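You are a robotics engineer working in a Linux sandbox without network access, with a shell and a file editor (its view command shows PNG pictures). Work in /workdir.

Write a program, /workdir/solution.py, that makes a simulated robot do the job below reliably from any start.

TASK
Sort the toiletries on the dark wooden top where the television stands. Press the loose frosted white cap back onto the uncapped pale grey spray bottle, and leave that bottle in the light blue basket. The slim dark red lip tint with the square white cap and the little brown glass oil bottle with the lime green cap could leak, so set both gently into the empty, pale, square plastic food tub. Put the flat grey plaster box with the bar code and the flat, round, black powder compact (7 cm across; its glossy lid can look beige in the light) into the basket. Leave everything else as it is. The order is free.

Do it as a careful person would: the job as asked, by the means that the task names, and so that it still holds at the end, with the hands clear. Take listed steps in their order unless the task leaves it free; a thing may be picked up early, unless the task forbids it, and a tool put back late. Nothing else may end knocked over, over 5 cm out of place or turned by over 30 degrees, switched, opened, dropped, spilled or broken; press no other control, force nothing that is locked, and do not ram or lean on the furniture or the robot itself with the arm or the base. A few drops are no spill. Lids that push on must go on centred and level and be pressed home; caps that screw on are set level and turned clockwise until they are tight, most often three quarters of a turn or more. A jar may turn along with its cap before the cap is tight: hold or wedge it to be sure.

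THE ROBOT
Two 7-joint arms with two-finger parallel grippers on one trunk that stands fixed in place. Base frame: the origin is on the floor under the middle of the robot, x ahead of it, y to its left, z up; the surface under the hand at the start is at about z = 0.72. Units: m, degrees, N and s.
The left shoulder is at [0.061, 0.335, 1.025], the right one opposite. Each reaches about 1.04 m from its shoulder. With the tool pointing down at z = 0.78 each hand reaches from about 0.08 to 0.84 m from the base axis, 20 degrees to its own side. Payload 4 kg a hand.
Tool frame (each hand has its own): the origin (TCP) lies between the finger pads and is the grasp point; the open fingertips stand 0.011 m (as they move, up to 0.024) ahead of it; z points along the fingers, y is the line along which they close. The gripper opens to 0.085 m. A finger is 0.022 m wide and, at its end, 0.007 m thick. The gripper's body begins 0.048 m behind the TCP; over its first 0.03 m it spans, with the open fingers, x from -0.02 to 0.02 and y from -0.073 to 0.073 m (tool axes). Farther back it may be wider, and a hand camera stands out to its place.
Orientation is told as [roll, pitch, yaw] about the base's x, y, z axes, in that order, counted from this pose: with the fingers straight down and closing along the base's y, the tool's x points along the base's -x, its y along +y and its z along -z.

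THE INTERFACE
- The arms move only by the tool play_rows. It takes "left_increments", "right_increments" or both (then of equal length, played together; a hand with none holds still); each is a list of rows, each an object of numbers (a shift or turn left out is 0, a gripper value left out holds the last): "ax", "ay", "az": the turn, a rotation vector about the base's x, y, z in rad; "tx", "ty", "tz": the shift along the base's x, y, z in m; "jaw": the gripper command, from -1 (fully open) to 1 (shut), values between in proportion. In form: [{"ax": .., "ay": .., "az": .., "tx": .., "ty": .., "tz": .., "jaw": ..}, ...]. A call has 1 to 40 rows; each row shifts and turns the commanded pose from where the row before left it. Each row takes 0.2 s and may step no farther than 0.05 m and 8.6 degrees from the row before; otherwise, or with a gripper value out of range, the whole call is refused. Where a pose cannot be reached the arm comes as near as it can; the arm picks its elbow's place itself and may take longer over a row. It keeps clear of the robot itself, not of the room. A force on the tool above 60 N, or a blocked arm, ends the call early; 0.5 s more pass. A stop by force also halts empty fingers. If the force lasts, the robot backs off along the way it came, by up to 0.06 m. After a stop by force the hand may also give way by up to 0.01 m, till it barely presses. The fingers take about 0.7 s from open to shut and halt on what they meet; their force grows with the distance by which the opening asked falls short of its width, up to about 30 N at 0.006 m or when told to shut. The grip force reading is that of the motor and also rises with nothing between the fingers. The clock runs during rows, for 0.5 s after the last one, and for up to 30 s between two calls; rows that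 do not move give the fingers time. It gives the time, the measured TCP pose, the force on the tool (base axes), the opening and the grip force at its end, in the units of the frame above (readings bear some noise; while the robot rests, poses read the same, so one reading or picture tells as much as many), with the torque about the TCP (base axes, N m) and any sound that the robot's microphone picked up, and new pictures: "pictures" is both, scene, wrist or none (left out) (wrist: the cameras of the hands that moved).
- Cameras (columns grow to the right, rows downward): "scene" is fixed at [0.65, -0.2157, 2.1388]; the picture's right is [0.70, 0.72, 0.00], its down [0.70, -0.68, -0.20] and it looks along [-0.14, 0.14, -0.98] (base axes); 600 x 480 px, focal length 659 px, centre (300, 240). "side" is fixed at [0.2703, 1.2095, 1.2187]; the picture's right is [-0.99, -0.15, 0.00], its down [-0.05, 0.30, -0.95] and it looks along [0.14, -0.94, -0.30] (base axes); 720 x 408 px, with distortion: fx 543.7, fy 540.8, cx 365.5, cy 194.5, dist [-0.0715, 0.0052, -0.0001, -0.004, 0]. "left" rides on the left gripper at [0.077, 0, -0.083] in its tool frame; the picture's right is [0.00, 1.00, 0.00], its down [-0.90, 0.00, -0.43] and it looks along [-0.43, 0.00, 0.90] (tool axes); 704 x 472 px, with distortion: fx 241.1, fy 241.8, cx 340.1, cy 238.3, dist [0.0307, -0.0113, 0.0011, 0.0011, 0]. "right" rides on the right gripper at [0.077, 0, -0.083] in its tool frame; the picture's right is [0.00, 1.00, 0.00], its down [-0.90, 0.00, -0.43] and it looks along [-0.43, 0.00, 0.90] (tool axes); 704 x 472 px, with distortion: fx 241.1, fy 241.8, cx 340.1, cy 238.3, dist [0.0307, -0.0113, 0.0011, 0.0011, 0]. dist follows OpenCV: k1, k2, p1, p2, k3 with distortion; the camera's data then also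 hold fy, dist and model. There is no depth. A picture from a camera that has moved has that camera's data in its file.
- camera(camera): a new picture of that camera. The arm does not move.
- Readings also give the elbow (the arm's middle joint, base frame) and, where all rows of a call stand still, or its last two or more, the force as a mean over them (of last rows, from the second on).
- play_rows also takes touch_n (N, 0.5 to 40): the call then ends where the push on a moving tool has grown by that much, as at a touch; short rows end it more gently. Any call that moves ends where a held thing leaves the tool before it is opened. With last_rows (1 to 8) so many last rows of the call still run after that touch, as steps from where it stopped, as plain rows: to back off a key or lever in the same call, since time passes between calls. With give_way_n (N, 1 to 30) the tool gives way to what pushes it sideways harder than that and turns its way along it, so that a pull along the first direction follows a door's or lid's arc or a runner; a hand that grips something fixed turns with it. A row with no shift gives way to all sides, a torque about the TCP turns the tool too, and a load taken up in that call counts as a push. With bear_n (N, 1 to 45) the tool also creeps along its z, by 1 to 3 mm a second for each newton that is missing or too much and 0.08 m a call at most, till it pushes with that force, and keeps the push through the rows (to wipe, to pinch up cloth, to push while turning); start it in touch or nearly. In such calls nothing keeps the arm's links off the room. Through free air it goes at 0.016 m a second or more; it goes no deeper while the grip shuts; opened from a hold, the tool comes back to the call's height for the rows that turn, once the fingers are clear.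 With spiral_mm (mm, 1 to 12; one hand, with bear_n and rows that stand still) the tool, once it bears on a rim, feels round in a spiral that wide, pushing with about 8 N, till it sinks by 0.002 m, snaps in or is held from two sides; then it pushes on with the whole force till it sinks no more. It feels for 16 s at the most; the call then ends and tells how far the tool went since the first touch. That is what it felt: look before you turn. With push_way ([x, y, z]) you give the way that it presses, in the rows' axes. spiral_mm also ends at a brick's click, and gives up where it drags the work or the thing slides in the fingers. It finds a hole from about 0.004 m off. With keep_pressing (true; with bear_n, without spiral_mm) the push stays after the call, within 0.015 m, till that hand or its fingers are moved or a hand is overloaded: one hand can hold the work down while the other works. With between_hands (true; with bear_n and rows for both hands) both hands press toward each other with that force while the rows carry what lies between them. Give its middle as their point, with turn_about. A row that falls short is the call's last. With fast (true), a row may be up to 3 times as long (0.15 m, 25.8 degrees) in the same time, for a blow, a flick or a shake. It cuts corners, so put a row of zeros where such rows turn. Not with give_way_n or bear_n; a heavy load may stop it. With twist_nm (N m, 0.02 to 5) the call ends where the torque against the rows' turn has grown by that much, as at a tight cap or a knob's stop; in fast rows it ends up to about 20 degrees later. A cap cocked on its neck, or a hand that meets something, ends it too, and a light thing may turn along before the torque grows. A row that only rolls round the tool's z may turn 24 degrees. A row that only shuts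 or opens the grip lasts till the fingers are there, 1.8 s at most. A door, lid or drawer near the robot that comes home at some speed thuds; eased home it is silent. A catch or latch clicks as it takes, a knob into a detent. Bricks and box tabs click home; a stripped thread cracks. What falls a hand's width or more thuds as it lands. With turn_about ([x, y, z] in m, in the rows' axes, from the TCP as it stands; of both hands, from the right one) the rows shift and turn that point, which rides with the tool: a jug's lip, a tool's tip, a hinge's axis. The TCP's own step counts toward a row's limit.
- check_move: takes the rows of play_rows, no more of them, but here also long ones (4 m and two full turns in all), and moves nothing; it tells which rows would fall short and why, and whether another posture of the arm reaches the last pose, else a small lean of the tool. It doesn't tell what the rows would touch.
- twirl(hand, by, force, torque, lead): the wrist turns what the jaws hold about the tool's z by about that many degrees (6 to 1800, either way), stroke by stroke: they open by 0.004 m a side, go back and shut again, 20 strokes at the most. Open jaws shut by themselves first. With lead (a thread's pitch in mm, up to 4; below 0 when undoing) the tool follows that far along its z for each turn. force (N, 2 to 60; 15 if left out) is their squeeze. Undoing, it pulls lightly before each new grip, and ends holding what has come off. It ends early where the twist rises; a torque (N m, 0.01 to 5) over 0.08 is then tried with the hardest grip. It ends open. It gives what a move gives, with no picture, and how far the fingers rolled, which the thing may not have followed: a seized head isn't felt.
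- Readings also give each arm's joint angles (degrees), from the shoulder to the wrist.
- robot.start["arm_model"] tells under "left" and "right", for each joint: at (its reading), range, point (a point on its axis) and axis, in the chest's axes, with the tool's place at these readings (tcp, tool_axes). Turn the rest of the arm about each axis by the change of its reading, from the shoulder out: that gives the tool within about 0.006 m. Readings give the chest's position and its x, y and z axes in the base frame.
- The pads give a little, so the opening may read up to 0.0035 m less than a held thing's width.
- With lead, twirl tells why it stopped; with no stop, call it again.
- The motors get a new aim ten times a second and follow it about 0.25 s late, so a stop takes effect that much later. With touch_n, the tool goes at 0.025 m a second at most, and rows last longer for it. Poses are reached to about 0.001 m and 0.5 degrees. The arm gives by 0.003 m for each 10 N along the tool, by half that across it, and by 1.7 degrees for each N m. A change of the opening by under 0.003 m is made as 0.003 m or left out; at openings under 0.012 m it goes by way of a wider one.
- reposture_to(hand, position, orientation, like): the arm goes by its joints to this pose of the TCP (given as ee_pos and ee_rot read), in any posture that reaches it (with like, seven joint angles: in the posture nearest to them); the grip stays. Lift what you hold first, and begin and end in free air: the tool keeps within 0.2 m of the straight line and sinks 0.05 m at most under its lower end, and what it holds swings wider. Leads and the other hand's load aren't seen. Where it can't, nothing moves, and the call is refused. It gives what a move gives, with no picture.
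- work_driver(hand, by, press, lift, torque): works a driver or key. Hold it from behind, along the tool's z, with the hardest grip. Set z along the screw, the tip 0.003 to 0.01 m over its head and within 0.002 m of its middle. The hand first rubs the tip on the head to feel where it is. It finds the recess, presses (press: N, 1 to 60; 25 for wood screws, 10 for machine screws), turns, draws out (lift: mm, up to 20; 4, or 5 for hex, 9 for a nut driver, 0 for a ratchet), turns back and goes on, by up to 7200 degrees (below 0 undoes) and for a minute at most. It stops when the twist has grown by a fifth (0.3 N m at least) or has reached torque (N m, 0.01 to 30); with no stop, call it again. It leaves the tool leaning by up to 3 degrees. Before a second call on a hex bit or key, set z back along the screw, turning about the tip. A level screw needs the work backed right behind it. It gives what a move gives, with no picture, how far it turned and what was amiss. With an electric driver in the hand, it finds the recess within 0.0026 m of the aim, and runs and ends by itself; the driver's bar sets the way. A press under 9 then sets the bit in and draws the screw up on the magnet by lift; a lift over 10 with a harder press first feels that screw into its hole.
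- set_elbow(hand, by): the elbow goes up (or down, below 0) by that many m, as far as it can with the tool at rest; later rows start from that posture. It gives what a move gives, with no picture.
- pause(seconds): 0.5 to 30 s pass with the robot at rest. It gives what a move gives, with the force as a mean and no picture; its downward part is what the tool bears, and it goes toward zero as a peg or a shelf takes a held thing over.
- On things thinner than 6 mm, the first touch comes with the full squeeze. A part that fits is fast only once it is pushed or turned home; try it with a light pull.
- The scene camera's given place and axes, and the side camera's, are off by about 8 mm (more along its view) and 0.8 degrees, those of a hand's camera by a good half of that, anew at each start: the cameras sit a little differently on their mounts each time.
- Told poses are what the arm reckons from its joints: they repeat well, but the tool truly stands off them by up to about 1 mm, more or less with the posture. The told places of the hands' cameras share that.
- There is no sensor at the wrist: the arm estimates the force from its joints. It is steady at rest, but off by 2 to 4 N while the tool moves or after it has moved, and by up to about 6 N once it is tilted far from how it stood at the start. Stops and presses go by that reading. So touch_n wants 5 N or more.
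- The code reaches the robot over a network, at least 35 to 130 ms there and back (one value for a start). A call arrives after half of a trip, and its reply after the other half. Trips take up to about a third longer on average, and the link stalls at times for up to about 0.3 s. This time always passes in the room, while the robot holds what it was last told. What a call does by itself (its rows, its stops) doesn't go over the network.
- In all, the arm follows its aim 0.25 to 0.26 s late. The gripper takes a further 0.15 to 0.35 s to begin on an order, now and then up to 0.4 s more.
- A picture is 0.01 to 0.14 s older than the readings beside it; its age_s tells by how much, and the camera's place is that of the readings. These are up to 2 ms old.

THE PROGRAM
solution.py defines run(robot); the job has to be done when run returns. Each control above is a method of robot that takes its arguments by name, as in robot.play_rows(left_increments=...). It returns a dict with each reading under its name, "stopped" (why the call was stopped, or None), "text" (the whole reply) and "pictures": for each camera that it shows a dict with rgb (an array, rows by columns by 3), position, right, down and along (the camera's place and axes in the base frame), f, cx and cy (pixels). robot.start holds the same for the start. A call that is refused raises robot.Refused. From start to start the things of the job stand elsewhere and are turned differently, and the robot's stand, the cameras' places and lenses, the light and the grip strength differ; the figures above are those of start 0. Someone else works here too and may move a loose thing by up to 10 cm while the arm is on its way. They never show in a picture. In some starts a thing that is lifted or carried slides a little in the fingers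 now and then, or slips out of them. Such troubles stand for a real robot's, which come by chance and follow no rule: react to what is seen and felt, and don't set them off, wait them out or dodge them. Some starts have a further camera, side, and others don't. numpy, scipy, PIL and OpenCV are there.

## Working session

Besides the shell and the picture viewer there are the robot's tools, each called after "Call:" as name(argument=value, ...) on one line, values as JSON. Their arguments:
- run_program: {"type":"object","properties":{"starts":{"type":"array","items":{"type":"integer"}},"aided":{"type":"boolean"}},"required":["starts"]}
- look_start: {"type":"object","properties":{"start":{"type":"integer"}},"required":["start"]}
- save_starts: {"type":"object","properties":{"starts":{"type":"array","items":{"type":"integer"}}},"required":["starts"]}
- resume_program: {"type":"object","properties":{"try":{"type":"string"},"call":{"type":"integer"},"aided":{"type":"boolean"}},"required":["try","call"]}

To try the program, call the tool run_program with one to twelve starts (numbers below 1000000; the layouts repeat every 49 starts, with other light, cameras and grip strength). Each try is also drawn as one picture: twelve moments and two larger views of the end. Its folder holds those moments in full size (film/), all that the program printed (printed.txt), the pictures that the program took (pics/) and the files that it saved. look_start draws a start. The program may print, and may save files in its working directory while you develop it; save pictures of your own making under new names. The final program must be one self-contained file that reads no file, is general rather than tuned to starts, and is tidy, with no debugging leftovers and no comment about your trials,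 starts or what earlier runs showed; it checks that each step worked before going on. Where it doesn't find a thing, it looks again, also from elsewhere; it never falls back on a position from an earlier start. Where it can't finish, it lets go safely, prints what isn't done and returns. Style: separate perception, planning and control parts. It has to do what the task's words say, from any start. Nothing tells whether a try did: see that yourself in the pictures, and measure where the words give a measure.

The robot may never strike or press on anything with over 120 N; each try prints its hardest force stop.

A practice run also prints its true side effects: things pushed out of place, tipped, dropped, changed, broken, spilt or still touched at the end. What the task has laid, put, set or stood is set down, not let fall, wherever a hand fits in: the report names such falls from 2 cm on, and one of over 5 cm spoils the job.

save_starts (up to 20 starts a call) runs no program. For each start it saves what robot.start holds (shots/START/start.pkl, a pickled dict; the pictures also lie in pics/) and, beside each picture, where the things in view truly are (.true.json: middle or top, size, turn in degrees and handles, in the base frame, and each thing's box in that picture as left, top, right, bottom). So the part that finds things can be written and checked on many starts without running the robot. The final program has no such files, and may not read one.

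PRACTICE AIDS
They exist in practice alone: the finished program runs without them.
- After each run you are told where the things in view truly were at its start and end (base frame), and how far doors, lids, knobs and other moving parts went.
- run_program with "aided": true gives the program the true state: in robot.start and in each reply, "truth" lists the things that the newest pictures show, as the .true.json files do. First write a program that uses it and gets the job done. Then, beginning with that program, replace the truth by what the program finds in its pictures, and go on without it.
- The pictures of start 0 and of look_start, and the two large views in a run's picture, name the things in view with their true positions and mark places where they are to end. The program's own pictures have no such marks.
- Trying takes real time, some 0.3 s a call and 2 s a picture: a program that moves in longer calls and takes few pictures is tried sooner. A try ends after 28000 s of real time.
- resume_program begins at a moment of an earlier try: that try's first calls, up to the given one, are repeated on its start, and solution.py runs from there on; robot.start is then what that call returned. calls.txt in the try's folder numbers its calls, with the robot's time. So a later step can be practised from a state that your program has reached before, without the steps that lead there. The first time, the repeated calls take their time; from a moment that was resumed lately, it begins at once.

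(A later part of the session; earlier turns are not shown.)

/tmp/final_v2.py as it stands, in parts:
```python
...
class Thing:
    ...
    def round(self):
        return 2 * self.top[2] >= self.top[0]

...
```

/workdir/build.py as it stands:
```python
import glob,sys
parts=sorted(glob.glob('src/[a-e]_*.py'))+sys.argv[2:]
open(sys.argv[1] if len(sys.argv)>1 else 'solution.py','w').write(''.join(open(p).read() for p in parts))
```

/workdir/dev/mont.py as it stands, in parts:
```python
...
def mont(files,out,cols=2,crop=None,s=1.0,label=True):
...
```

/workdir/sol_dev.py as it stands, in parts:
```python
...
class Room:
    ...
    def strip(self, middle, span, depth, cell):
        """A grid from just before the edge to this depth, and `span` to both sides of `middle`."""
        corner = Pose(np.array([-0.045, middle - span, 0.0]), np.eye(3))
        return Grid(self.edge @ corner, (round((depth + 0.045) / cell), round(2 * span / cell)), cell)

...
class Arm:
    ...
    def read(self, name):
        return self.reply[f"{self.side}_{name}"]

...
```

```bash
cd /workdir; cat src/c_planning.py
```

```text
# ======================================================================================
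# Planning: reach, clearance and paths
# ======================================================================================

SHOULDERS = {"left": np.array([0.06, 0.33, 1.025]), "right": np.array([0.06, -0.33, 1.025])}
UPPER_ARM, FOREARM, WRIST_TO_TCP = 0.4208, 0.3143, 0.3095
FULL_REACH = 0.732      # the farthest that the wrist is ever sent from the shoulder
HEADINGS = np.arange(0.0, 360.0, 10.0)
PATH_STEP, PATH_TURN = 0.01, 2.0


def tool_axes(heading, lean):
    """Fingers down with the camera toward `heading`, then the tips swung that way by `lean`."""
    heading, lean = np.broadcast_arrays(heading, np.radians(lean))
    ahead, cos, sin = way(heading), np.cos(lean)[..., None], np.sin(lean)[..., None]
    x, z = cos * ahead + sin * UP, sin * ahead - cos * UP
    return np.stack([x, np.cross(z, x), z], -1)


def posture(side, tool):
    """With the elbow up: the wrist's distance from the shoulder, its three angles and the elbow."""
    fingers = tool.R[..., 2]
    to_wrist = tool.p - WRIST_TO_TCP * fingers - SHOULDERS[side]
    reach, out = np.linalg.norm(to_wrist, axis=-1), unit(to_wrist)
    hinge = unit(np.cross(UP, out))
    cos = np.clip((UPPER_ARM ** 2 + reach ** 2 - FOREARM ** 2) / (2 * UPPER_ARM * reach), -1, 1)[..., None]
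    elbow = UPPER_ARM * (cos * out + np.sqrt(1 - cos ** 2) * np.cross(out, hinge))
    forearm = unit(to_wrist - elbow)
    wrist_hinge = unit(np.cross(forearm, fingers))
    bend = np.degrees(np.arccos(np.clip(np.sum(forearm * fingers, -1), -1, 1)))
    return (reach, signed_angle(hinge, wrist_hinge, forearm), bend,
            signed_angle(-wrist_hinge, tool.R[..., 1], fingers), elbow + SHOULDERS[side])


def strain(side, tool):
    """About 0 in an easy posture, growing toward the joints' ends, infinite beyond them."""
    reach, twist, bend, roll, _ = posture(side, tool)
    twist, roll = np.abs(twist), np.abs(roll)
    cost = (ramp(reach, 0.64, 0.72) ** 2 + 2 * ramp(reach, 0.42, 0.3) ** 2 + 2 * ramp(bend, 45, 15) ** 2
            + ramp(bend, 85, 110) ** 2 + ramp(twist, 20, 75) ** 2 + 2 * ramp(roll, 80, 160) ** 2)
    possible = (reach > 0.3) & (reach < 0.722) & (bend > 15) & (bend < 110) & (twist < 75) & (roll < 160)
    return np.where(possible, cost, np.inf)


def working_strain(side, tools, lift=0.07):
    """The strain at these poses and above them, and the cost of getting in the other arm's way."""
    from_other = np.linalg.norm((tools.p - SHOULDERS[other_side(side)])[..., :2], axis=-1)
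    return np.maximum(strain(side, tools), strain(side, tools.shifted(lift * UP))) + 4 * ramp(from_other, 0.48, 0.3)


@lru_cache(None)
def hand_balls(opening):
    """Centres and radii of balls, in the tool frame, that stand for the hand and its camera.

    The gap between the fingers counts too, for what gets in there is caught along with the load.
    """
    gap = product((-0.011, 0.0, 0.011), (-opening / 4, opening / 4), np.linspace(fingertip(opening) - 0.02, -0.045, 6))
    balls = [(*point, 0.0) for point in gap]
    for half, corners in hand_links(opening):
        for a, b in zip(corners, corners[1:] + corners[:1]):
            n = int(np.ceil(np.hypot(a[0] - b[0], a[1] - b[1]) / 0.011))
            balls += [(x, *c, 0.0) for c in np.linspace(a, b, n, endpoint=False) for x in (-half, 0, half)]
    balls += [(0.0, 0.0, z, 0.047) for z in np.arange(-0.115, -0.34, -0.035)]
    balls += [(0.082, 0.0, -0.095, 0.032), (0.05, 0.0, -0.125, 0.03), (0.065, 0.0, -0.175, 0.04)]
    return np.array(balls)[:, :3], np.array(balls)[:, 3]


def load_points(thing):
    """Points round the foot of a thing, in its own frame."""
    return np.vstack([outline(*thing.footprint, 0.008)[0], np.zeros(3)])


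def distance_to(thing, pose, points):
    """Signed distance to a thing and the space under it; of a container, only the wall counts."""
    local = (points - pose.p) @ pose.R
    across, above = outside(thing, local), local[..., 2] - thing.height
    if thing.rim:
        across = np.maximum(across, WALL_SLOPE * np.minimum(above, 0) - thing.rim - across)
    return np.hypot(np.maximum(across, 0), np.maximum(above, 0)) + np.minimum(np.maximum(across, above), 0)


def distance_field(solid):
    """For a stack of level slices: how many cells each cell lies from the nearest solid one."""
    within = np.array([cv2.distanceTransform(np.uint8(~part), cv2.DIST_L2, cv2.DIST_MASK_PRECISE) for part in solid])
    within = np.minimum(within, 1000) ** 2
    squares = within.copy()
    for apart in range(1, len(solid)):
        np.minimum(squares[apart:], within[:-apart] + apart ** 2, out=squares[apart:])
        np.minimum(squares[:-apart], within[apart:] + apart ** 2, out=squares[:-apart])
    return np.sqrt(squares, out=squares)


class Room:
    """What is known of the room: the top's edge, the things of the job and the relief of the rest.

    Until there is a relief, only the space high above the front of the top counts as free.
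    """

    def __init__(self, edge):
        self.edge = edge
        self.things = {}
        self.grid = self.relief = self.distances = self.bare = None

    def depth(self, points):
        return (points - self.edge.p) @ self.edge.R[:, 0]

    def along(self, points):
        return (points - self.edge.p) @ self.edge.R[:, 1]

    def strip(self, middle, span, depth, cell):
        """A grid from just before the edge to this depth, and `span` to both sides of `middle`."""
        corner = Pose(np.array([-0.045, middle - span, 0.0]), np.eye(3))
        return Grid(self.edge @ corner, (round((depth + 0.045) / cell), round(2 * span / cell)), cell)

    def set_relief(self, grid, relief, wall, bare):
        """Keep the relief, with the wall and without the things of the job, and where the wood is bare."""
        places = grid.places(TOP)
        relief = np.where(self.depth(places) > -0.02, relief, TOP)
        taken_out = np.zeros(grid.shape, bool)
        for thing, pose in self.things.items():
            across = outside(thing, (places - pose.p) @ pose.R)
            own = (across < 0.008) & (relief < pose.p[2] + thing.height + 0.015)
            taken_out |= own & (across > -thing.rim - 0.009) if thing.rim else own
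        relief[taken_out] = TOP
        relief = np.where(ndimage.maximum_filter(taken_out, 7), ndimage.grey_opening(relief, 3), relief)
        parts, _ = ndimage.label(relief > TOP + 0.02, np.ones((3, 3)))
        relief[(parts > 0) & (np.bincount(parts.ravel())[parts] < 20)] = TOP
        relief[np.arange(grid.shape[0])[:, None] >= wall] = np.inf
        levels = np.arange(TOP, TOP + 0.25, grid.cell)
        solid = (relief > levels[:, None, None] - grid.cell / 2) & (relief > TOP + 0.0075)
        self.grid, self.relief = grid, relief
        self.bare = grid.cell * ndimage.distance_transform_edt(ndimage.median_filter(bare | taken_out, 5))
        self.distances = grid.cell * np.where(solid, 0.5 - distance_field(~solid), distance_field(solid) - 0.5)

    def foot_height(self, point):
        """The height of the floor that a thing at this point stands on."""
        return TOP + FLOOR * any(self.contains(container, point) for container in (BASKET, TUB))

    def contains(self, container, point):
        pose = self.things.get(container)
        return pose is not None and outside(container, (point - pose.p) @ pose.R) < 0

    def at(self, cells, points):
        return ndimage.map_coordinates(cells, np.moveaxis(self.grid.index(points), -1, 0), order=0, mode="nearest")

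    def bare_radius(self, points):
        """How far round these points the top is plain wood."""
        return self.at(self.bare, points)

    def surface(self, points):
        """The height of whatever lies under these points, the containers aside."""
        heights = self.at(self.relief, points)
        for thing, pose in self.things.items():
            if not thing.rim:
                top = pose.p + thing.height * pose.R[:, 2]
                covered = outside(thing, (points - top) * [1, 1, 0] @ about_z(pose.yaw)) < 0.004
                heights = np.where(covered, np.maximum(heights, top[2]), heights)
        return heights

    def gaps(self, points, ignore=()):
        """The distance of each point from everything but the bare top."""
        if self.distances is None:
            return np.minimum(0.2 - self.depth(points), points[..., 2] - TOP - 0.14)
        cells = [(points[..., 2] - TOP) / self.grid.cell, *np.moveaxis(self.grid.index(points), -1, 0)]
        gaps = ndimage.map_coordinates(self.distances, cells, order=1, mode="nearest")
        flat = points.reshape(-1, 3)
        low, high = flat.min(0), flat.max(0)
        for thing, pose in self.things.items():
            near = np.linalg.norm(np.clip(pose.p, low, high) - pose.p) < thing.height + thing.footprint[0] / 2 + 0.04
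            if near and thing not in ignore:
                gaps = np.minimum(gaps, distance_to(thing, pose, points))
        return gaps

    def hand_gaps(self, tools, opening, ignore=()):
        """The least distance of the fingers, and of the rest of the hand, from the room."""
        centres, radii = hand_balls(round(opening, 3))
        points = tools.apply(centres)
        gaps = self.gaps(points, ignore) - radii
        gaps[points[..., 2] - radii < TOP + 0.001] = -1.0
        fingers = centres[:, 2] > -0.035
        return gaps[..., fingers].min(-1), gaps[..., ~fingers].min(-1)

    def clearance(self, tools, opening, hold):
        """The least distance of the hand, and of what it holds, from the room."""
        ignore = (hold.thing,) if hold else ()
        gap = np.minimum(*self.hand_gaps(tools, opening, ignore))
        if hold:
            foot = (tools @ hold.pose).apply(load_points(hold.thing))
            gap = np.minimum(gap, np.minimum(self.gaps(foot, ignore), foot[..., 2] - TOP).min(-1))
        return gap

    def crowding(self, tools, opening, ignore=()):
        """0 where the hand has plenty of room, growing as it gets tight, infinite where it would touch."""
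        fingers, body = self.hand_gaps(tools, opening, ignore)
        cost = 3 * ramp(fingers, 0.014, 0.0) ** 2 + 4 * ramp(body, 0.025, 0.0) ** 2
        return np.where((fingers > 0.0005) & (body > 0.003), cost, np.inf)


def cheapest(costs, extra, limit=np.inf):
    """The index and total of the least cost + extra(indices), asking `extra` as seldom as can be."""
    order, best = np.argsort(costs), None
    for i in range(0, len(order), 48):
        batch = order[i:i + 48][costs[order[i:i + 48]] < limit]
        if not len(batch):
            break
        totals = costs[batch] + extra(batch)
        if totals.min() < limit:
            best, limit = batch[totals.argmin()], totals.min()
    return best, limit


def straight(side, start, end, roll=None):
    """Poses in small steps from start to end, turning the way that keeps the wrist in its range."""
    swing_axis = np.cross(start.R[:, 2], end.R[:, 2])
    swing = unit(swing_axis) * np.arctan2(np.linalg.norm(swing_axis), start.R[:, 2] @ end.R[:, 2])
    turn = signed_angle(Rotation.from_rotvec(swing).apply(start.R[:, 1]), end.R[:, 1], end.R[:, 2])
    if roll is None:
        roll = posture(side, start)[3]
    if abs(turn) > 5:
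        turn += 360 * np.round((posture(side, end)[3] - roll - turn) / 360)
    n = int(max(1, np.ceil(np.linalg.norm(end.p - start.p) / PATH_STEP),
                np.ceil(np.hypot(turn, np.degrees(np.linalg.norm(swing))) / PATH_TURN)))
    part = np.arange(1, n + 1)[:, None] / n
    turns = Rotation.from_rotvec(part * swing) * Rotation.from_rotvec(part * start.R[:, 2] * np.radians(turn))
    return Pose(start.p + part * (end.p - start.p), turns.as_matrix() @ start.R)


def taut(heights):
    """The lowest curve over these heights that has no dips."""
    hull = [0]
    for i in range(1, len(heights)):
        while len(hull) > 1 and ((heights[hull[-1]] - heights[hull[-2]]) * (i - hull[-2])
                                 <= (heights[i] - heights[hull[-2]]) * (hull[-1] - hull[-2])):
            hull.pop()
        hull.append(i)
    return np.interp(np.arange(len(heights)), hull, heights[hull])


def plan_path(room, side, start, end, opening, roll=None, hold=None):
    """Legs from start to end: straight up, across as low as is safe, and straight down."""
    line = straight(side, start, end, roll)
    line = Pose(np.vstack([start.p, line.p]), np.concatenate([start.R[None], line.R]))
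    clearance = partial(room.clearance, opening=opening, hold=hold)
    if clearance(line[-1:])[0] < 0:
        raise OutOfReach(f"no room for the {side} hand")
    arch = np.sin(np.linspace(0, np.pi, len(line.p)))[:, None] ** 0.7 if len(line.p) > 2 else 0.0
    for margin, bulge in product((0.02, 0.012), (0.0, 0.03, 0.06, 0.1, 0.15)):
        base = line.shifted(-bulge * np.nan_to_num(arch) * room.edge.R[:, 0])
        low, high = np.zeros(len(base.p)), np.maximum(TOP + 0.33 - base.p[:, 2], 0)
        most = clearance(base.shifted(high[:, None] * UP))
        if most.min() < min(0.015, most[0], max(most[-1], 0.004)) - 0.001:
            continue
        wanted = np.minimum(margin, most - 0.001)
        high[clearance(base) >= wanted] = 0.0
        for _ in range(6):
            half = (low + high) / 2
            clear = clearance(base.shifted(half[:, None] * UP)) >= wanted
            low, high = np.where(clear, low, half), np.where(clear, half, high)
        across = base.shifted((taut(ndimage.maximum_filter1d(high, 3) + base.p[:, 2]) - base.p[:, 2])[:, None] * UP)
        reach = posture(side, across)[0]
        if reach.min() > 0.26 and reach.max() < FULL_REACH:
            return straight(side, start, across[0]), refined(across), straight(side, across[-1], end)
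    raise OutOfReach(f"no free way for the {side} hand")


def refined(path):
    """The same path from its second pose on, with poses put in where its steps are long."""
    parts = [(path.p[i - 1] + (path.p[i] - path.p[i - 1]) * k / n, path.R[i])
             for i in range(1, len(path.p))
             for n in [max(1, int(np.ceil(np.linalg.norm(path.p[i] - path.p[i - 1]) / 0.012)))]
             for k in range(1, n + 1)]
    return Pose(*map(np.array, zip(*parts)))


def plan_view(room, side, camera_place, target, heading, limit=3.0):
    """The tool pose that shows the target best from about this place; None if there is none."""
    headings, leans, pulls = (a.ravel() for a in np.meshgrid(HEADINGS, np.arange(5.0, 56, 8), [0, 0.04, 0.08, 0.12]))
    axes = tool_axes(headings, leans)
    places = camera_place + pulls[:, None] * unit((SHOULDERS[side] - camera_place) * [1, 1, 0])
    tools = Pose(places - axes @ CAMERA_MOUNT.p, axes)
    seen = (tools @ CAMERA_MOUNT).inverse().apply(target[None])[:, 0]
    across, down = seen[:, 0] / seen[:, 2], seen[:, 1] / seen[:, 2]
    costs = (strain(side, tools) + 15 * pulls + 2 * across ** 2 + 4 * (down + 0.15) ** 2
             + 0.8 * (1 - way(headings) @ way(heading)))
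    costs[(np.abs(across) > 0.8) | (down > 0.25) | (down < -0.7)] = np.inf
    best, _ = cheapest(costs, lambda i: np.where(room.clearance(tools[i], FULL_OPENING, None) > 0.02, 0, np.inf), limit)
    return None if best is None else tools[best]


def plan_glances(room, side, axes, target, distance, opening, hold):
    """Tool poses with these axes, best first and some way apart, that show the target beyond the fingers.

    A load is kept over the top where that can be done.
    """
    across, down, scales = (a.ravel() for a in np.meshgrid(
        np.linspace(-0.6, 0.6, 9), np.linspace(-0.65, -0.15, 6), [0.85, 1.0, 1.2, 1.45, 1.7]))
    rays = unit(np.column_stack([across, down, np.ones(len(down))])) @ (axes @ CAMERA_MOUNT.R).T
    tools = Pose(target - distance * scales[:, None] * rays - axes @ CAMERA_MOUNT.p, np.tile(axes, (len(rays), 1, 1)))
    costs = working_strain(side, tools, 0.02) + across ** 2 + 4 * (down + 0.35) ** 2 + np.abs(scales - 1)
    costs[room.clearance(tools, opening, hold) < 0.015] = np.inf
    if hold:
        costs += 4 * ramp(room.depth((tools @ hold.pose).p), 0.04, -0.01)
    while np.isfinite(costs.min()):
        best = tools[costs.argmin()]
        yield best
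        costs[np.linalg.norm(tools.p - best.p, axis=1) < 0.25 * distance] = np.inf


def plan_stations(room, sides, middle, span):
    """For each arm, the places along the edge that it is to look from, the middle ones first."""
    alongs = middle + np.arange(-span, span + 0.01, 0.06)
    places = room.edge.apply(np.column_stack([np.full(len(alongs), 0.08), alongs, np.zeros(len(alongs))]))
    distances = {side: np.linalg.norm(places - SHOULDERS[side], axis=1) for side in sides}
    nearest, stations = np.min(list(distances.values()), 0), {}
    for side in sides:
        count = np.count_nonzero(distances[side] == nearest)
        if count >= 3:
            own = np.sort(alongs[np.argsort(distances[side] - nearest, kind="stable")[:max(count, 6)]])
            stations[side] = own if abs(own[0] - middle) <= abs(own[-1] - middle) else own[::-1]
    return stations


def plan_survey_view(room, side, along, number):
    """One of a row of viewing poses that zigzags along the edge."""
    depth = (0.04, 0.13)[number % 2]
    place, target = room.edge.apply(np.array([[depth, along, TOP + 0.31], [0.11 + depth / 2, along, TOP]]))
    return plan_view(room, side, place, target, room.edge.yaw + (-35, 0, 35)[number % 3])


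def skeleton(side, tools):
    """Points along the arm, from the shoulder to the TCP and the camera."""
    joints = [np.broadcast_to(SHOULDERS[side], tools.p.shape), posture(side, tools)[4],
              tools.p - WRIST_TO_TCP * tools.R[..., 2], tools.p, (tools @ CAMERA_MOUNT).p]
    return np.concatenate([np.linspace(a, b, 6, axis=-2) for a, b in zip(joints, joints[1:])], -2)


def plan_parking(room, side, now, others):
    """Resting poses high over or before the top's edge, best first: away from the other arm while
    its tool goes from one of the poses `others` to the next."""
    bearings, radii = (a.ravel() for a in np.meshgrid(np.arange(-110.0, 111, 10), [0.24, 0.3, 0.36, 0.42]))
    tools = Pose(SHOULDERS[side] + radii[:, None] * way(bearings), tool_axes(bearings, 0.0))
    other = other_side(side)
    legs = zip(others, others[1:] + others[-1:])
    swept = [skeleton(other, straight(other, a, b)[::-4]).reshape(-1, 3) for a, b in legs]
    gap = cKDTree(np.vstack(swept)).query(skeleton(side, tools))[0].min(-1)
    depth, moved = room.depth(tools.p), np.linalg.norm(tools.p - now.p, axis=1)
    from_shoulder = np.linalg.norm((np.linspace(now.p, tools.p, 12) - SHOULDERS[side])[..., :2], axis=-1).min(0)
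    costs = 15 * ramp(gap, 0.28, 0.0) + 2 * ramp(depth, 0.0, 0.1) + 3 * np.abs(radii - 0.36) + moved + (moved > 0.03)
    off_trunk = (tools.p[:, 0] > 0.13) | (np.abs(tools.p[:, 1]) > 0.5)
    free = off_trunk & (from_shoulder > 0.2) & (depth < 0.09) & (room.clearance(tools, FULL_OPENING, None) > 0.03)
    return [tools[i] for i in np.argsort(costs) if free[i]]


# ======================================================================================
# Planning: where to take hold, and where to put things
# ======================================================================================

@dataclass(frozen=True)
class Hold:
    """How a thing sits in the fingers."""
    thing: Thing
    width: float
    pose: Pose          # the thing's frame in the tool's
    play: float         # room on either side between it and the open pads

    @property
    def wide(self):
        return min(self.width + 2 * self.play, FULL_OPENING)

    @property
    def tight(self):
        return self.width - self.thing.squeeze

    @property
    def loose(self):
        return self.width + 0.009

    def tool_at(self, thing_pose):
        return thing_pose @ self.pose.inverse()

    def found_at(self, tool, thing_pose):
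        """This hold with the thing at the place where it was seen; the fingers keep it square."""
        return replace(self, pose=Pose((tool.inverse() @ thing_pose).p, self.pose.R))

    @property
    def overlap(self):
        """How far the thing can slide down before it leaves the pads."""
        return self.thing.height - self.pose.inverse().apply(fingertip(self.width) * UP[None])[0, 2]

    def at_its_end(self, width):
        """This hold with the thing, now this wide between the pads, as far down as it can hang."""
        return replace(self, width=width, pose=self.pose.shifted(-self.overlap * self.pose.R[:, 2]))


@dataclass(frozen=True)
class Spots:
    """Places for the foot of a thing, each with its cost."""
    places: np.ndarray
    costs: np.ndarray
    on_bottle: bool = False
    yaw: float = None   # the turn of the thing that is best kept, if any


@dataclass(frozen=True)
class Move:
    """How one arm is to take a thing and where it is to leave it."""
    side: str
    hold: Hold
    start: Pose         # the thing as it stands, with its frame turned to suit the hold
    end: Pose
    final: bool = True  # False where the end is only a stop on the way to its goal


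def holds_for(thing, play):
    """The ways to hold a standing thing from above, each with its cost."""
    sides = [(0.0, thing.footprint[1])]
    if thing.symmetry == 180:
        sides.append((90.0, thing.footprint[0]))
    leans = (0.0, 8.0, 16.0, 24.0, 31.0, 38.0, 45.0, -10.0, -20.0)
    offsets = (0.0,) if thing.round else (0.0, 0.004, -0.004)
    for (heading, width), lean, offset, (rank, height) in product(sides, leans, offsets, enumerate(thing.grips)):
        axes = tool_axes(heading, lean)
        pad_end = np.array([offset - 0.004 * np.clip(lean / 20, -1, 1), 0.0, fingertip(width)])
        height = max(height, 0.002 + 0.011 * abs(axes[2, 0]))   # a pad's lower corner has to clear the top
        cost = 0.35 * rank + (lean / 30) ** 2 + 0.2 * (lean < 0) + 60 * abs(offset)
        yield Hold(thing, width, Pose(height * UP - axes @ pad_end, axes).inverse(), play), cost


def turned(places, yaws):
    """Upright poses for every pair of place and yaw."""
    axes = np.array([about_z(yaw) for yaw in yaws])
    return Pose(np.repeat(places, len(yaws), 0), np.tile(axes, (len(places), 1, 1)))


def hook(side):
    """How the cap moves in its own frame, from over the collar's top, to slip over the collar.

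    One side (1 or -1 along x) dips past the collar's edge and is drawn against it, which centres
    the cap; then the other side is let down.
    """
    keys = np.array([(0.003, 0.008, 14), (0.003, 0.0027, 14), (-0.002, 0.0027, 14),
                     (-0.002, -0.003, 0), (0.0, -0.004, 0)])
    steps = [np.linspace(a, b, 5)[[1, 2, 3, 4, 4]] for a, b in zip(keys, keys[1:])]
    along, up, tilt = np.vstack([keys[0], *steps]).T
    return Pose(np.column_stack([side * along, np.zeros(len(up)), up]),
                Rotation.from_euler("y", side * tilt[:, None], degrees=True).as_matrix())


def hook_costs(room, side, hold, seats):
    """The cost of hooking the held cap on toward 1 and toward -1, for these poses of the seated cap."""
    tools = [hold.tool_at(seats.shifted((COLLAR - CAP_SEAT) * UP) @ hook(toward)[0]) for toward in (1, -1)]
    return [strain(side, tool) + room.crowding(tool, hold.width, (CAP, BOTTLE)) for tool in tools]


def plan_place(room, side, hold, spots, limit=np.inf):
    """The best pose to leave the held thing in, and its cost; no pose if there is none under the limit."""
    poses = turned(spots.places, HEADINGS)
    tools = hold.tool_at(poses)

    def tightness(i):
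        if spots.on_bottle:
            hooking = np.minimum(*hook_costs(room, side, hold, poses[i]))
            return room.crowding(tools[i], hold.loose, (CAP, BOTTLE)) + hooking
        foot = poses[i].shifted(0.008 * UP).apply(load_points(hold.thing))
        fits = room.gaps(foot, (hold.thing,)).min(-1) > 0.002
        return np.where(fits, room.crowding(tools[i], hold.loose, (hold.thing,)), np.inf)

    costs = np.repeat(spots.costs, len(HEADINGS)) + working_strain(side, tools)
    if spots.yaw is not None:
        costs += 6 * (1 - poses.R[..., 0] @ way(spots.yaw))
    best, cost = cheapest(costs, tightness, limit)
    return (None if best is None else poses[best]), cost


def plan_grasp(room, thing, spots, sides, play):
    """The move that best suits both taking the thing and placing it at one of these spots; None if none does."""
    pose = room.things[thing]
    poses = turned(pose.p[None], HEADINGS if thing.round else pose.yaw + np.arange(0, 360, thing.symmetry))
    lift = TOP + BASKET.height * room.contains(BASKET, pose.p) + 0.025 - pose.p[2]
    options = []
    for side, (hold, cost) in product(sides, holds_for(thing, play)):
        tools = hold.tool_at(poses)
        comes_out = posture(side, tools.shifted(lift * UP))[0] < FULL_REACH - 0.004
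        best, cost = cheapest(np.where(comes_out, cost + working_strain(side, tools), np.inf),
                              lambda i: room.crowding(tools[i], hold.wide, (thing,)))
        if best is not None:
            options.append((cost, side, hold, poses[best]))
    move, least = None, np.inf
    for cost, side, hold, pose in sorted(options, key=lambda option: option[0]):
        place, place_cost = plan_place(room, side, hold, spots, least - cost)
        if place is not None:
            move, least = Move(side, hold, pose, place), cost + place_cost
    return move


def tub_spots(room, thing):
    """The four quarters of the tub's floor, those far from what stands there first."""
    places = room.things[TUB].apply(0.019 * way(np.arange(45.0, 360, 90)) + FLOOR * UP)
    others = [room.things[t].p for t in (OIL, TINT) if t is not thing and t in room.things]
    return Spots(places, sum((10 * ramp(np.linalg.norm(places - p, axis=1), 0.034, 0.02) for p in others), np.zeros(4)))


def basket_spots(room, thing):
    """Low places in the basket where a flat thing is borne by what lies there, with no hole to slide into."""
    basket, radius = room.things[BASKET], max(thing.top[:2]) / 2
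    x, y = np.meshgrid(np.arange(-0.084, 0.085, 0.004), np.arange(-0.052, 0.053, 0.004))
    local = np.column_stack([x.ravel(), y.ravel(), np.zeros(x.size)])
    local = local[outside(BASKET, local) < -thing.top[1] / 2 - BASKET.rim - 0.008]
    disc = np.vstack([r * way(np.arange(0.0, 360, 0.2 / r)) for r in np.arange(radius + 0.016, 0.002, -0.004)])
    places, heights = basket.apply(local), room.surface(basket.apply(local[:, None] + disc))
    under = np.linalg.norm(disc, axis=1) < radius + 0.001
    places[:, 2] = np.maximum(np.percentile(heights[:, under], 99, axis=1), TOP + FLOOR)
    off_wall = outside(BASKET, local[:, None] + disc) < -BASKET.rim - 0.012
    holes = np.mean(off_wall * ramp(places[:, 2:] - heights, 0.04, 0.07), axis=1)
    sticks_out = ramp(places[:, 2] - TOP - BASKET.height, -0.004, 0.004)
    costs = 150 * (places[:, 2] - TOP) + 30 * holes + 20 * sticks_out
    order = np.argsort(costs)[:120]
    return Spots(places[order], costs[order] - costs.min())


def goal_spots(room, thing):
    """Where the job wants this thing."""
    if GOALS[thing] is BOTTLE:
        return Spots(room.things[BOTTLE].p[None] + CAP_SEAT * UP, np.zeros(1), on_bottle=True)
    return tub_spots(room, thing) if GOALS[thing] is TUB else basket_spots(room, thing)


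def spare_spots(room, thing, near, failed, yaw=None):
    """Places on the plain wood under or near a point, away from those that have failed."""
    origin, radius = at_height(near, TOP), thing.footprint[0] / 2
    places = origin + np.vstack([np.zeros(3), *(r * way(np.arange(0.0, 360, 12)) for r in np.arange(0.02, 0.25, 0.02))])
    costs = 30 * np.linalg.norm(places - origin, axis=1) + 20 * ramp(room.bare_radius(places) - radius, 0.012, -0.008)
    costs[room.depth(places) < 0.02 + radius] = np.inf
    for i, place in enumerate(places):
        if room.foot_height(place) > TOP or any(level_distance(place, spot) < 0.05 for spot in failed):
            costs[i] = np.inf
    return Spots(places, costs, yaw=yaw)


def plan_stopover(room, thing, sides, play):
    """A move to a place on the top from where the thing can be brought to its goal; None if there is none."""
    midway, failed = (room.things[thing].p + room.things[GOALS[thing]].p) / 2, []
    for _ in range(6):
        move = plan_grasp(room, thing, spare_spots(room, thing, midway, failed), sides, play)
        if move is None:
            break
        later = copy(room)
        later.things = {**room.things, thing: move.end}
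        if plan_grasp(later, thing, goal_spots(later, thing), sides, thing.play):
            return replace(move, final=False)
        failed.append(move.end.p)
    return None


def plan_move(room, thing, sides):
    """The next move of a thing: right to its goal if one hold serves all the way, else to a stop on the top.

    Only where the thing is hemmed in are the fingers opened less than usual.
    """
    for play in (thing.play, 0.0035):
        move = plan_grasp(room, thing, goal_spots(room, thing), sides, play) or plan_stopover(room, thing, sides, play)
        if move:
            return move
    raise Trouble(f"no way to take and place the {thing.name}")


def plan_press(room, sides, top):
    """The arm and pose in which shut fingertips rest on this point from above."""
    headings, leans = (a.ravel() for a in np.meshgrid(HEADINGS, [0.0, 6.0, 12.0]))
    axes = tool_axes(headings, leans)
    tools = Pose(top - fingertip(0.0) * axes[..., 2], axes)
    options = [(cheapest(working_strain(side, tools) + leans / 3,
                         lambda i: room.crowding(tools[i], 0.0, (CAP, BOTTLE))), side) for side in sides]
    (best, _), side = min(options, key=lambda option: option[0][1])
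    if best is None:
        raise Trouble("no way to press the cap")
    return side, tools[best]
```

```bash
cd /workdir; cat solution.py | tail -40; ls -t runs | head -12; for d in $(ls -t runs | head -4); do echo == $d; tail -n 25 runs/$d/printed.txt; done; python build.py; wc -l solution.py; cat dev/debug.py
```

```text
def run(robot):
    s=robot.start
    print(s['text'][:900])
    for k in range(2):
        r=robot.camera(camera='right' if s['right_finger_force']>3 else 'left')
        print(r['time_s'],[(t['name'],t['centre'],t.get('tilt')) for t in r['truth'] if t['name'] in('powder compact','lip tint')])
        robot.pause(seconds=1)
036_start4900
035_start4920
035_start4900
034_start4900
034_start4920
034_start4928
034_start4948
034_start4940
034_start4943
034_start4945
034_start4939
034_start4934
== 036_start4900
left_opening: 0.0267
left_finger_force: 0.1
left_joint angles: [-14.0, 8.7, 18.3, 101.4, -2.5, 70.3, 3.0]
left_elbow: [0.1219, 0.3519, 1.44]
right_ee_pos: [0.4728, -0.0878, 0.9117]
right_ee_rot: [0.2, 7.9, 169.9]
right_ft_force: [-1.1, 0.2, -1.6]
right_moment: [-0.19, -0.25, -0.07]
right_opening: 0.0597
right_finger_force: 0.0
right_joint angles: [50.7, 28.0, 24.5, 98.8, -8.0, 49.6, -34.6]
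right_elbow: [0.191, -0.1791, 1.3952]
right joints allow a turn about the tool's z of: [190.0, -270.0]
chest position: [0.0, -0.0001, 1.025]
chest axes: [[1.0, 0.0, 0.0], [0.0, 1.0, 0.0], [0.0, 0.0, 1.0]]
stopped in row 5 (right hand): the held thing left the tool; the commanded pose is now the measured one
Traceback (most recent call last):
  File "solution.py", line 6, in run
    print(r['time_s'],[(t['name'],t['centre'],t.get('tilt')) for t in r['truth'] if t['name'] in('powder compact','lip tint')])
          ~^^^^^^^^^^
KeyError: 'time_s'
== 035_start4920
The bottle is capped and all four things are in their containers.
t=412 hooks T ['198.3 !! Trouble the lip tint slipped out of the fingers']
== 035_start4900
The bottle is capped and all four things are in their containers.
t=305 hooks T []
== 034_start4900
Not done: powder compact into the basket (the powder compact was not found)
1955 solution.py


# ---- development only: logging against the truth ----
import traceback as _tb, pickle as _pk, time as _time
_NAMES={'basket':'plastic basket','tub':'food box','spray bottle':'face mist bottle button','cap':'face mist bottle cap','lip tint':'lip tint cap','oil bottle':'hair oil bottle','plaster box':'plaster box','powder compact':'powder compact'}
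_truth={}; _clock=[0.0]; _npic=[0]; _log=[]; _meta=[]; _job=[]
def _p(*a):
    _log.append(' '.join(map(str,('%5.1f'%_clock[0],)+a)))
def _mm(v): return np.round(np.asarray(v)*1000,1).tolist()
class _Robot:
    def __init__(s,r):
        s._r=r; s.Refused=r.Refused; s.start=r.start; s.n=0
        for t in r.start.get('truth',[]): _truth[t['name']]=t
    def __getattr__(s,k):
        f=getattr(s._r,k)
        def call(**a):
            r=f(**a); s.n+=1; _npic[0]+=k=='camera'
            if k=='camera': _meta.append(dict(call=s.n,side=a['camera'],truth=r.get('truth'),**{n:_job[0].arms[a['camera']].read(n) for n in ('opening','joint angles','elbow','ee_pos','ee_rot')}))
            _clock[0]=r.get('time_s',_clock[0])
            for t in r.get('truth',[]) or []:
                o=_truth.get(t['name'])
                if t['name']!='baby shoe': _truth[t['name']]=t
            x=[l for l in r['text'].split('\n') if l and 'as much as was asked' not in l and not l.startswith(('stops so far','left_','right_','chest','time','left joints','right joints'))]
            if k=='check_move':
                if 'fall short' in r['text']: _p('   CHECK',r['text'][:260])
            elif x and k!='camera': _p('   X#%d'%s.n,k,' | '.join(x)[:110])
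            return r
        return call
def _err(thing,pose):
    t=_truth.get(_NAMES[thing.name])
    if not t: return 'no truth'
    h={'lip tint':0.08,'spray bottle':0.125,'powder compact':0.0055}.get(thing.name,thing.height/2)
    return 'err %s tilt %s'%(_mm(pose.p+h*pose.R[:,2]-t['centre']),t.get('tilt'))
def _wrap(cls,name,after):
    f=getattr(cls,name)
    def g(s,*a,**k):
        r=f(s,*a,**k); after(s,r,*a,**k); return r
    setattr(cls,name,g)
_examine=examine; _last=[None]
def examine(*a,**k):
    _last[0]=_examine(*a,**k); return _last[0]
def _desc(arm):
    t=arm.pose; return '%s %s h%d l%d q%s F%s o%.4f/%.0f'%(arm.side[0],np.round(t.p,4).tolist(),t.yaw,round(np.degrees(np.arcsin(t.R[2,0]))),np.round(arm.read('joint angles')[4:]).astype(int).tolist(),arm.read('ft_force'),arm.opening,arm.read('finger_force'))
_sightings=sighting_on_top; _scores=[None]
def sighting_on_top(*a):
    r=_sightings(*a); _scores[0]=r and '%.2f'%r.score; return r
_sib=sighting_in_basket
def sighting_in_basket(thing,*a):
    r=_sib(thing,*a); _p('  heap',thing.name,r and ('%.2f %.2f'%(r.support,r.likeness),_err(thing,r.pose),round(np.degrees(np.arccos(r.pose.R[2,2]))))); return r
_sif=sighting_in_fingers
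def sighting_in_fingers(thing,pose,view,f):
    r=_sif(thing,pose,view,f); _p('  in hand#%d'%_npic[0],_err(thing,pose),'seen %.2f'%r.support,_mm(r.pose.p-pose.p)); return r
def _loc(s,r,thing,*a,**k):
    _p('locate',thing.name,r and _err(thing,s.room.things[thing]),_scores[0]); _scores[0]=None
_wrap(Workplace,'locate',_loc)
_wrap(Workplace,'confirm',lambda s,r,thing,*a,**k:_p('confirm#%d'%_npic[0],thing.name,r,'%.2f %.2f'%(_last[0].support,_last[0].likeness),_err(thing,_last[0].pose)))
_wrap(Arm,'unwind',lambda s,r:_p('UNWOUND',s.read('joint angles')))
_wrap(Arm,'feel_along',lambda s,r,p:_p('  hooked',s.reply['stopped'],_desc(s)))
_wrap(Job,'hook_cap',lambda s,r,*a:_p('HOOK',r))
_wrap(Arm,'lower_to',lambda s,r,z,*a:_p('  lower %.4f'%z,r,_desc(s)))
_wrap(Arm,'check_hold',lambda s,r:_p('  HOLD OK',_desc(s)))
_wrap(Job,'put_aside',lambda s,r,a:a.hold and _p('  STILL HOLDS',_desc(a)))
_wrap(Job,'stand',lambda s,r,a,p:_p('STOOD',np.round(p.p,3)))
_wrap(Arm,'grip',lambda s,r,h:_p('  grip',_desc(s)))
_wrap(Arm,'press_until_snap',lambda s,r,m:_p('  press',s.snapped,_desc(s)))
_wrap(Workplace,'__init__',lambda s,r,*a:_job.append(s))
def _tr(name):
    t=_truth.get(_NAMES[name]); return t and (t['centre'],t.get('yaw'),t.get('tilt'))
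_wrap(Job,'put',lambda s,r,thing:_p('PUT',thing.name,_tr(thing.name),'released',np.round(s.room.things[thing].p,3),'in basket',_mm((s.room.things[BASKET].inverse()@s.room.things[thing]).p[:2])))
_init=Trouble.__init__
def _trouble(s,*a): _p('!!',type(s).__name__,*a); Exception.__init__(s,*a)
Trouble.__init__=_trouble
_run=run
def run(robot):
    try: _run(_Robot(robot))
    except Exception: _p(_tb.format_exc()); print(_tb.format_exc()[-400:])
    _pk.dump(dict(meta=_meta,errors={h:(a.mount_error.p,a.mount_error.R) for h,a in _job[0].arms.items() if a.mount_error}),open('meta.pkl','wb'))
    open('log.txt','w').write('\n'.join(_log)+'\n')
    print('t=%.0f'%_clock[0],'hooks',''.join(l.split()[-1][0] for l in _log if 'HOOK' in l),[l for l in _log if '!!' in l][:6])
```

```bash
cd /workdir; sed -n '318,345p' runs/034_start4900/calls.txt | cut -c1-260; cat dev/pic.py dev/ed.py; ls runs/034_start4900 runs/034_start4900/pics | tail -30
```

```text
318 363.7 s play_rows
319 363.8 s check_move
320 365.4 s play_rows
321 365.4 s camera
322 367.3 s play_rows
323 367.4 s camera
324 367.7 s check_move
325 368.9 s play_rows
326 368.9 s check_move
327 370.7 s play_rows
328 372.2 s play_rows
329 373.8 s play_rows
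330 375.5 s play_rows
331 377.1 s play_rows
332 378.7 s play_rows
333 379.9 s play_rows
334 379.9 s camera
335 380.1 s check_move
336 381.6 s play_rows
337 383.7 s pause
338 384.9 s play_rows
339 385.1 s check_move
340 386.9 s play_rows
341 387.0 s check_move
342 389.8 s play_rows
343 391.9 s play_rows
344 392.0 s check_move
345 396.1 s play_rows
import sys,glob
from dev.mont import mont
def files(d): return [None]+sorted(f for f in glob.glob(d+'/pics/*.png') if '/000_' not in f and f.endswith(('left.png','right.png','scene.png')))
if __name__=='__main__':
    F=files(sys.argv[1]); mont([F[int(n)] for n in sys.argv[2:]],'pics/m.png',2 if len(sys.argv)<9 else 3,s=1.0 if len(sys.argv)<9 else 0.7)
def sub(f,a,b,n=1):
    s=open(f).read(); assert s.count(a)>=1,(f,a); open(f,'w').write(s.replace(a,b) if n==0 else s.replace(a,b,n))
def between(f,a,b,new):
    s=open(f).read(); i=s.index(a); j=s.index(b,i) if b else len(s); open(f,'w').write(s[:i]+new+s[j:])
A,B,C,D,J=['src/'+n+'.py' for n in ('a_common','b_perception','c_planning','d_control','e_job')]
948_left.json
948_left.png
951_left.json
951_left.png
954_left.json
954_left.png
959_right.json
959_right.png
962_right.json
962_right.png
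966_right.json
966_right.png
969_right.json
969_right.png
972_right.json
972_right.png
976_right.json
976_right.png
979_right.json
979_right.png
983_right.json
983_right.png
986_right.json
986_right.png
989_right.json
989_right.png
992_right.json
992_right.png
995_right.json
995_right.png
```

```bash
cd /workdir; ls runs/034_start4900 | head -20; ls runs/034_start4900/pics | grep -E '^3(1|2|3)' ; ls runs/036_start4900; python - <<'E'
import json
for n in (321,323,334):
    import glob
    for f in glob.glob(f'runs/034_start4900/pics/{n}_*.json'):
        print(f, open(f).read()[:400])
E
cat dev/mont.py; cat build.py
```

```text
calls.txt
film
film.png
pics
printed.txt
solution.py
320_left.json
320_left.png
338_left.json
338_left.png
calls.txt
film
film.png
pics
printed.txt
solution.py
import sys,cv2,numpy as np
def mont(files,out,cols=2,crop=None,s=1.0,label=True):
    ims=[]
    for f in files:
        im=cv2.imread(f) if isinstance(f,str) else f.copy()
        if crop: im=im[crop[1]:crop[3],crop[0]:crop[2]]
        if s!=1: im=cv2.resize(im,None,fx=s,fy=s,interpolation=cv2.INTER_CUBIC if s>1 else cv2.INTER_AREA)
        im=np.ascontiguousarray(im)
        if label and isinstance(f,str): cv2.putText(im,f.replace('runs/','').replace('/pics','')[-34:],(2,12),0,0.45,(0,255,255),1)
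        ims.append(im)
    H=max(i.shape[0] for i in ims); W=max(i.shape[1] for i in ims)
    ims=[cv2.copyMakeBorder(i,0,H-i.shape[0],0,W-i.shape[1],cv2.BORDER_CONSTANT) for i in ims]
    while len(ims)%cols: ims.append(np.zeros_like(ims[0]))
    cv2.imwrite(out,np.vstack([np.hstack(ims[i:i+cols]) for i in range(0,len(ims),cols)]))
import glob,sys
parts=sorted(glob.glob('src/[a-e]_*.py'))+sys.argv[2:]
open(sys.argv[1] if len(sys.argv)>1 else 'solution.py','w').write(''.join(open(p).read() for p in parts))
```

```bash
cd /workdir; python - <<'E'
import glob,re
from dev.mont import mont
d='runs/034_start4900'
cams=[int(l.split()[0]) for l in open(d+'/calls.txt') if l.strip().endswith('camera')]
F=sorted([f for f in glob.glob(d+'/pics/*.png') if '/000_' not in f],key=lambda f:int(re.findall(r'/(\d+)_[a-z]+\.png',f)[0]))
print(len(cams),len(F))
m=dict(zip(cams,F))
print(m[323],m[334])
mont([m[323],m[334]],'pics/m.png',2,crop=(150,200,550,472),s=2)
E
```

```text
233 233
runs/034_start4900/pics/358_right.png runs/034_start4900/pics/369_right.png
```

View /workdir/pics/m.png

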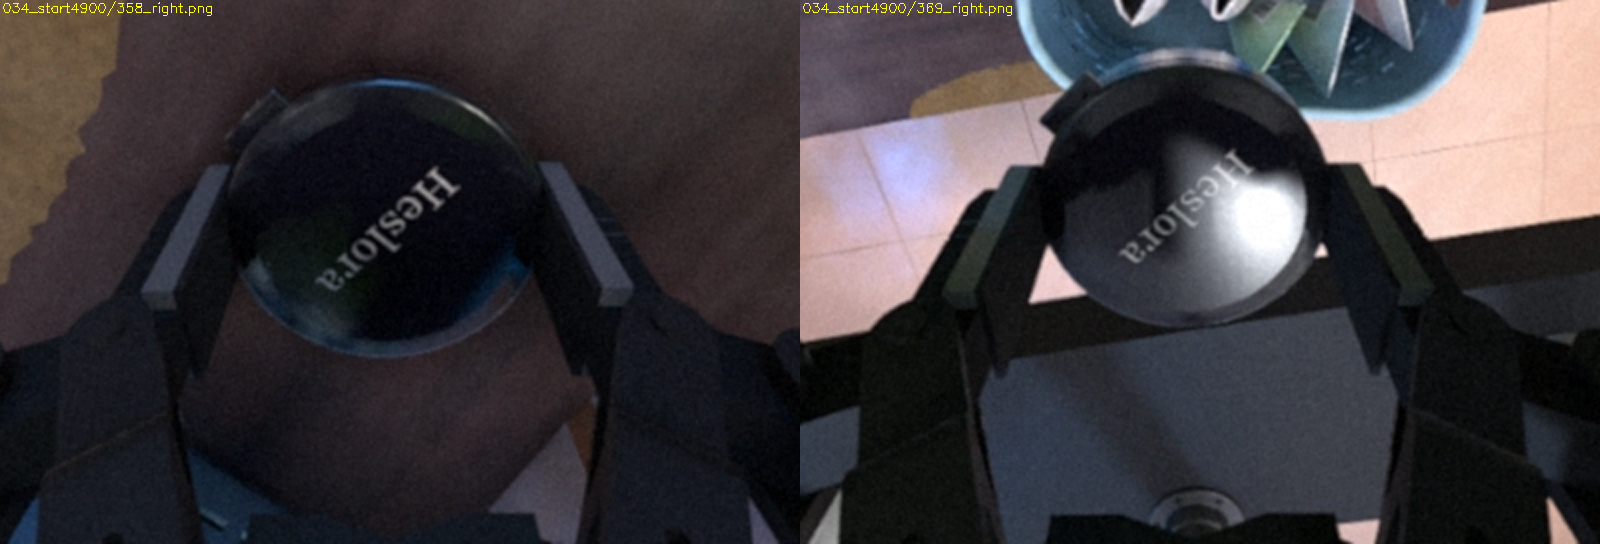

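```bash
cd /workdir; cp solution.py /tmp/final_v2.py; cat > dev/probe.py <<'E'
import numpy as np
def run(robot):
    s=robot.start
    side='right'
    def show(r,p):
        t=[t for t in r['truth'] if t['name']=='powder compact']
        print(p['time_s'],p[side+'_ee_pos'],p[side+'_opening'],p[side+'_finger_force'],t and (np.round((np.array(t[0]['centre'])-p[side+'_ee_pos'])*1000,1),t[0].get('tilt'),t[0].get('size')))
    p=robot.pause(seconds=0.5)
    for k in range(8):
        show(robot.camera(camera=side),p)
        p=robot.pause(seconds=1.5)
E
cp dev/probe.py solution.py
```

```text
(no output)
```

Call:
resume_program(try="034_start4900", call=328, aided=true)

```text
start 4900: the program ran to its end; ended at 391 s after 17 calls; force stops 0; side effects: compact is still touched; compact lid is still touched; picture: runs/037_start4900/film.png
truly, at the start (base frame, m): face mist bottle middle [0.48, -0.199, 0.779], turned 30.0 degrees; lip tint middle [0.433, -0.029, 0.757], turned -65.0 degrees; food box middle [0.574, 0.371, 0.745], turned 169.0 degrees; hair oil bottle middle [0.56, 0.12, 0.755], turned -90.0 degrees; powder compact middle [0.475, 0.087, 0.725], turned -103.0 degrees; plastic basket middle [0.46, -0.117, 0.774], turned -103.0 degrees; plaster box middle [0.422, -0.411, 0.729], turned -40.0 degrees; face mist bottle button middle [0.48, -0.199, 0.848], slid to -0.0 (shut 0.0, open 0.005); television middle [0.676, -0.265, 0.925], turned -90.0 degrees; body scrub tube middle [0.438, -0.18, 0.782], turned -171.0 degrees; day cream tube middle [0.406, -0.153, 0.78], turned 161.0 degrees; lid middle [0.56, 0.12, 0.787], turned -90.0 degrees; face wash tube middle [0.412, -0.12, 0.782], turned 140.0 degrees; lip tint cap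 middle [0.433, -0.029, 0.803], turned -65.0 degrees; baby shoe middle [0.482, -0.12, 0.774]; baby shoe middle [0.491, -0.062, 0.774]
truly, at the end (base frame, m): face mist bottle middle [0.481, -0.199, 0.779], turned 30.0 degrees; lip tint middle [0.591, 0.382, 0.757], turned 70.0 degrees; food box middle [0.574, 0.371, 0.745], turned 168.0 degrees; hair oil bottle middle [0.559, 0.36, 0.758], turned 65.0 degrees; powder compact middle [0.458, 0.038, 0.86], turned -143.0 degrees; plastic basket middle [0.46, -0.117, 0.774], turned -103.0 degrees; plaster box middle [0.422, -0.411, 0.729], turned -40.0 degrees; powder compact lid middle [0.458, 0.039, 0.87], turned to -0.0 degrees (shut 0.0, open 110.0); baby shoe middle [0.491, -0.062, 0.774]; soap box middle [0.484, -0.063, 0.74], turned -13.0 degrees; cotton pad box middle [0.592, 0.001, 0.775], turned -90.0 degrees; baby shoe middle [0.482, -0.12, 0.774]; face wash tube middle [0.412, -0.12, 0.782], turned 140.0 degrees; television power button middle [0.631, 0.07, 0.759], slid to -0.0 (shut 0.0, open 0.002); face mask box middle [0.481, -0.129, 0.74], turned -103.0 degrees; face wash tube cap middle [0.412, -0.12, 0.732], turned 140.0 degrees
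truly, parts that move: face mist bottle button slides from 0 (shut) to 5 (open) mm: -0 at the start, -0 to -0 on the way, -0 at the end; pill box lid turns from 0 (shut) to 105 (open) degrees: -0 at the start, -0 to -0 on the way, -0 at the end; powder compact lid turns from 0 (shut) to 110 (open) degrees: -0 at the start, -0 to -0 on the way, -0 at the end; television power button slides from 0 (shut) to 2 (open) mm: -0 at the start, -0 to -0 on the way, -0 at the end; floss box lid turns from 0 (shut) to 105 (open) degrees: -0 at the start, -0 to -0 on the way, -0 at the end; earbud case lid turns from 0 (shut) to 105 (open) degrees: -0 at the start, -0 to -0 on the way, -0 at the end
373.3 [0.4583, 0.0363, 0.8748] 0.0673 27.7 (array([ -0.3,   1.7, -14.8]), 4, [0.068, 0.068, 0.011])
375.5 [0.4583, 0.0363, 0.8748] 0.0673 27.8 (array([ -0.3,   1.7, -14.8]), 4, [0.068, 0.068, 0.011])
377.7 [0.4583, 0.0363, 0.8748] 0.0673 27.7 (array([ -0.3,   1.7, -14.8]), 4, [0.068, 0.068, 0.011])
379.8 [0.4583, 0.0363, 0.8748] 0.0673 28.0 (array([ -0.3,   1.7, -14.8]), 4, [0.068, 0.068, 0.011])
382.0 [0.4583, 0.0363, 0.8748] 0.0673 27.5 (array([ -0.3,   1.7, -14.8]), 4, [0.068, 0.068, 0.011])
384.2 [0.4583, 0.0363, 0.8748] 0.0673 27.8 (array([ -0.3,   1.7, -14.8]), 4, [0.068, 0.068, 0.011])
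386.4 [0.4583, 0.0363, 0.8748] 0.0673 27.7 (array([ -0.3,   1.7, -14.8]), 4, [0.068, 0.068, 0.011])
388.5 [0.4583, 0.0363, 0.8748] 0.0673 27.7 (array([ -0.3,   1.7, -14.8]), 4, [0.068, 0.068, 0.011])
```

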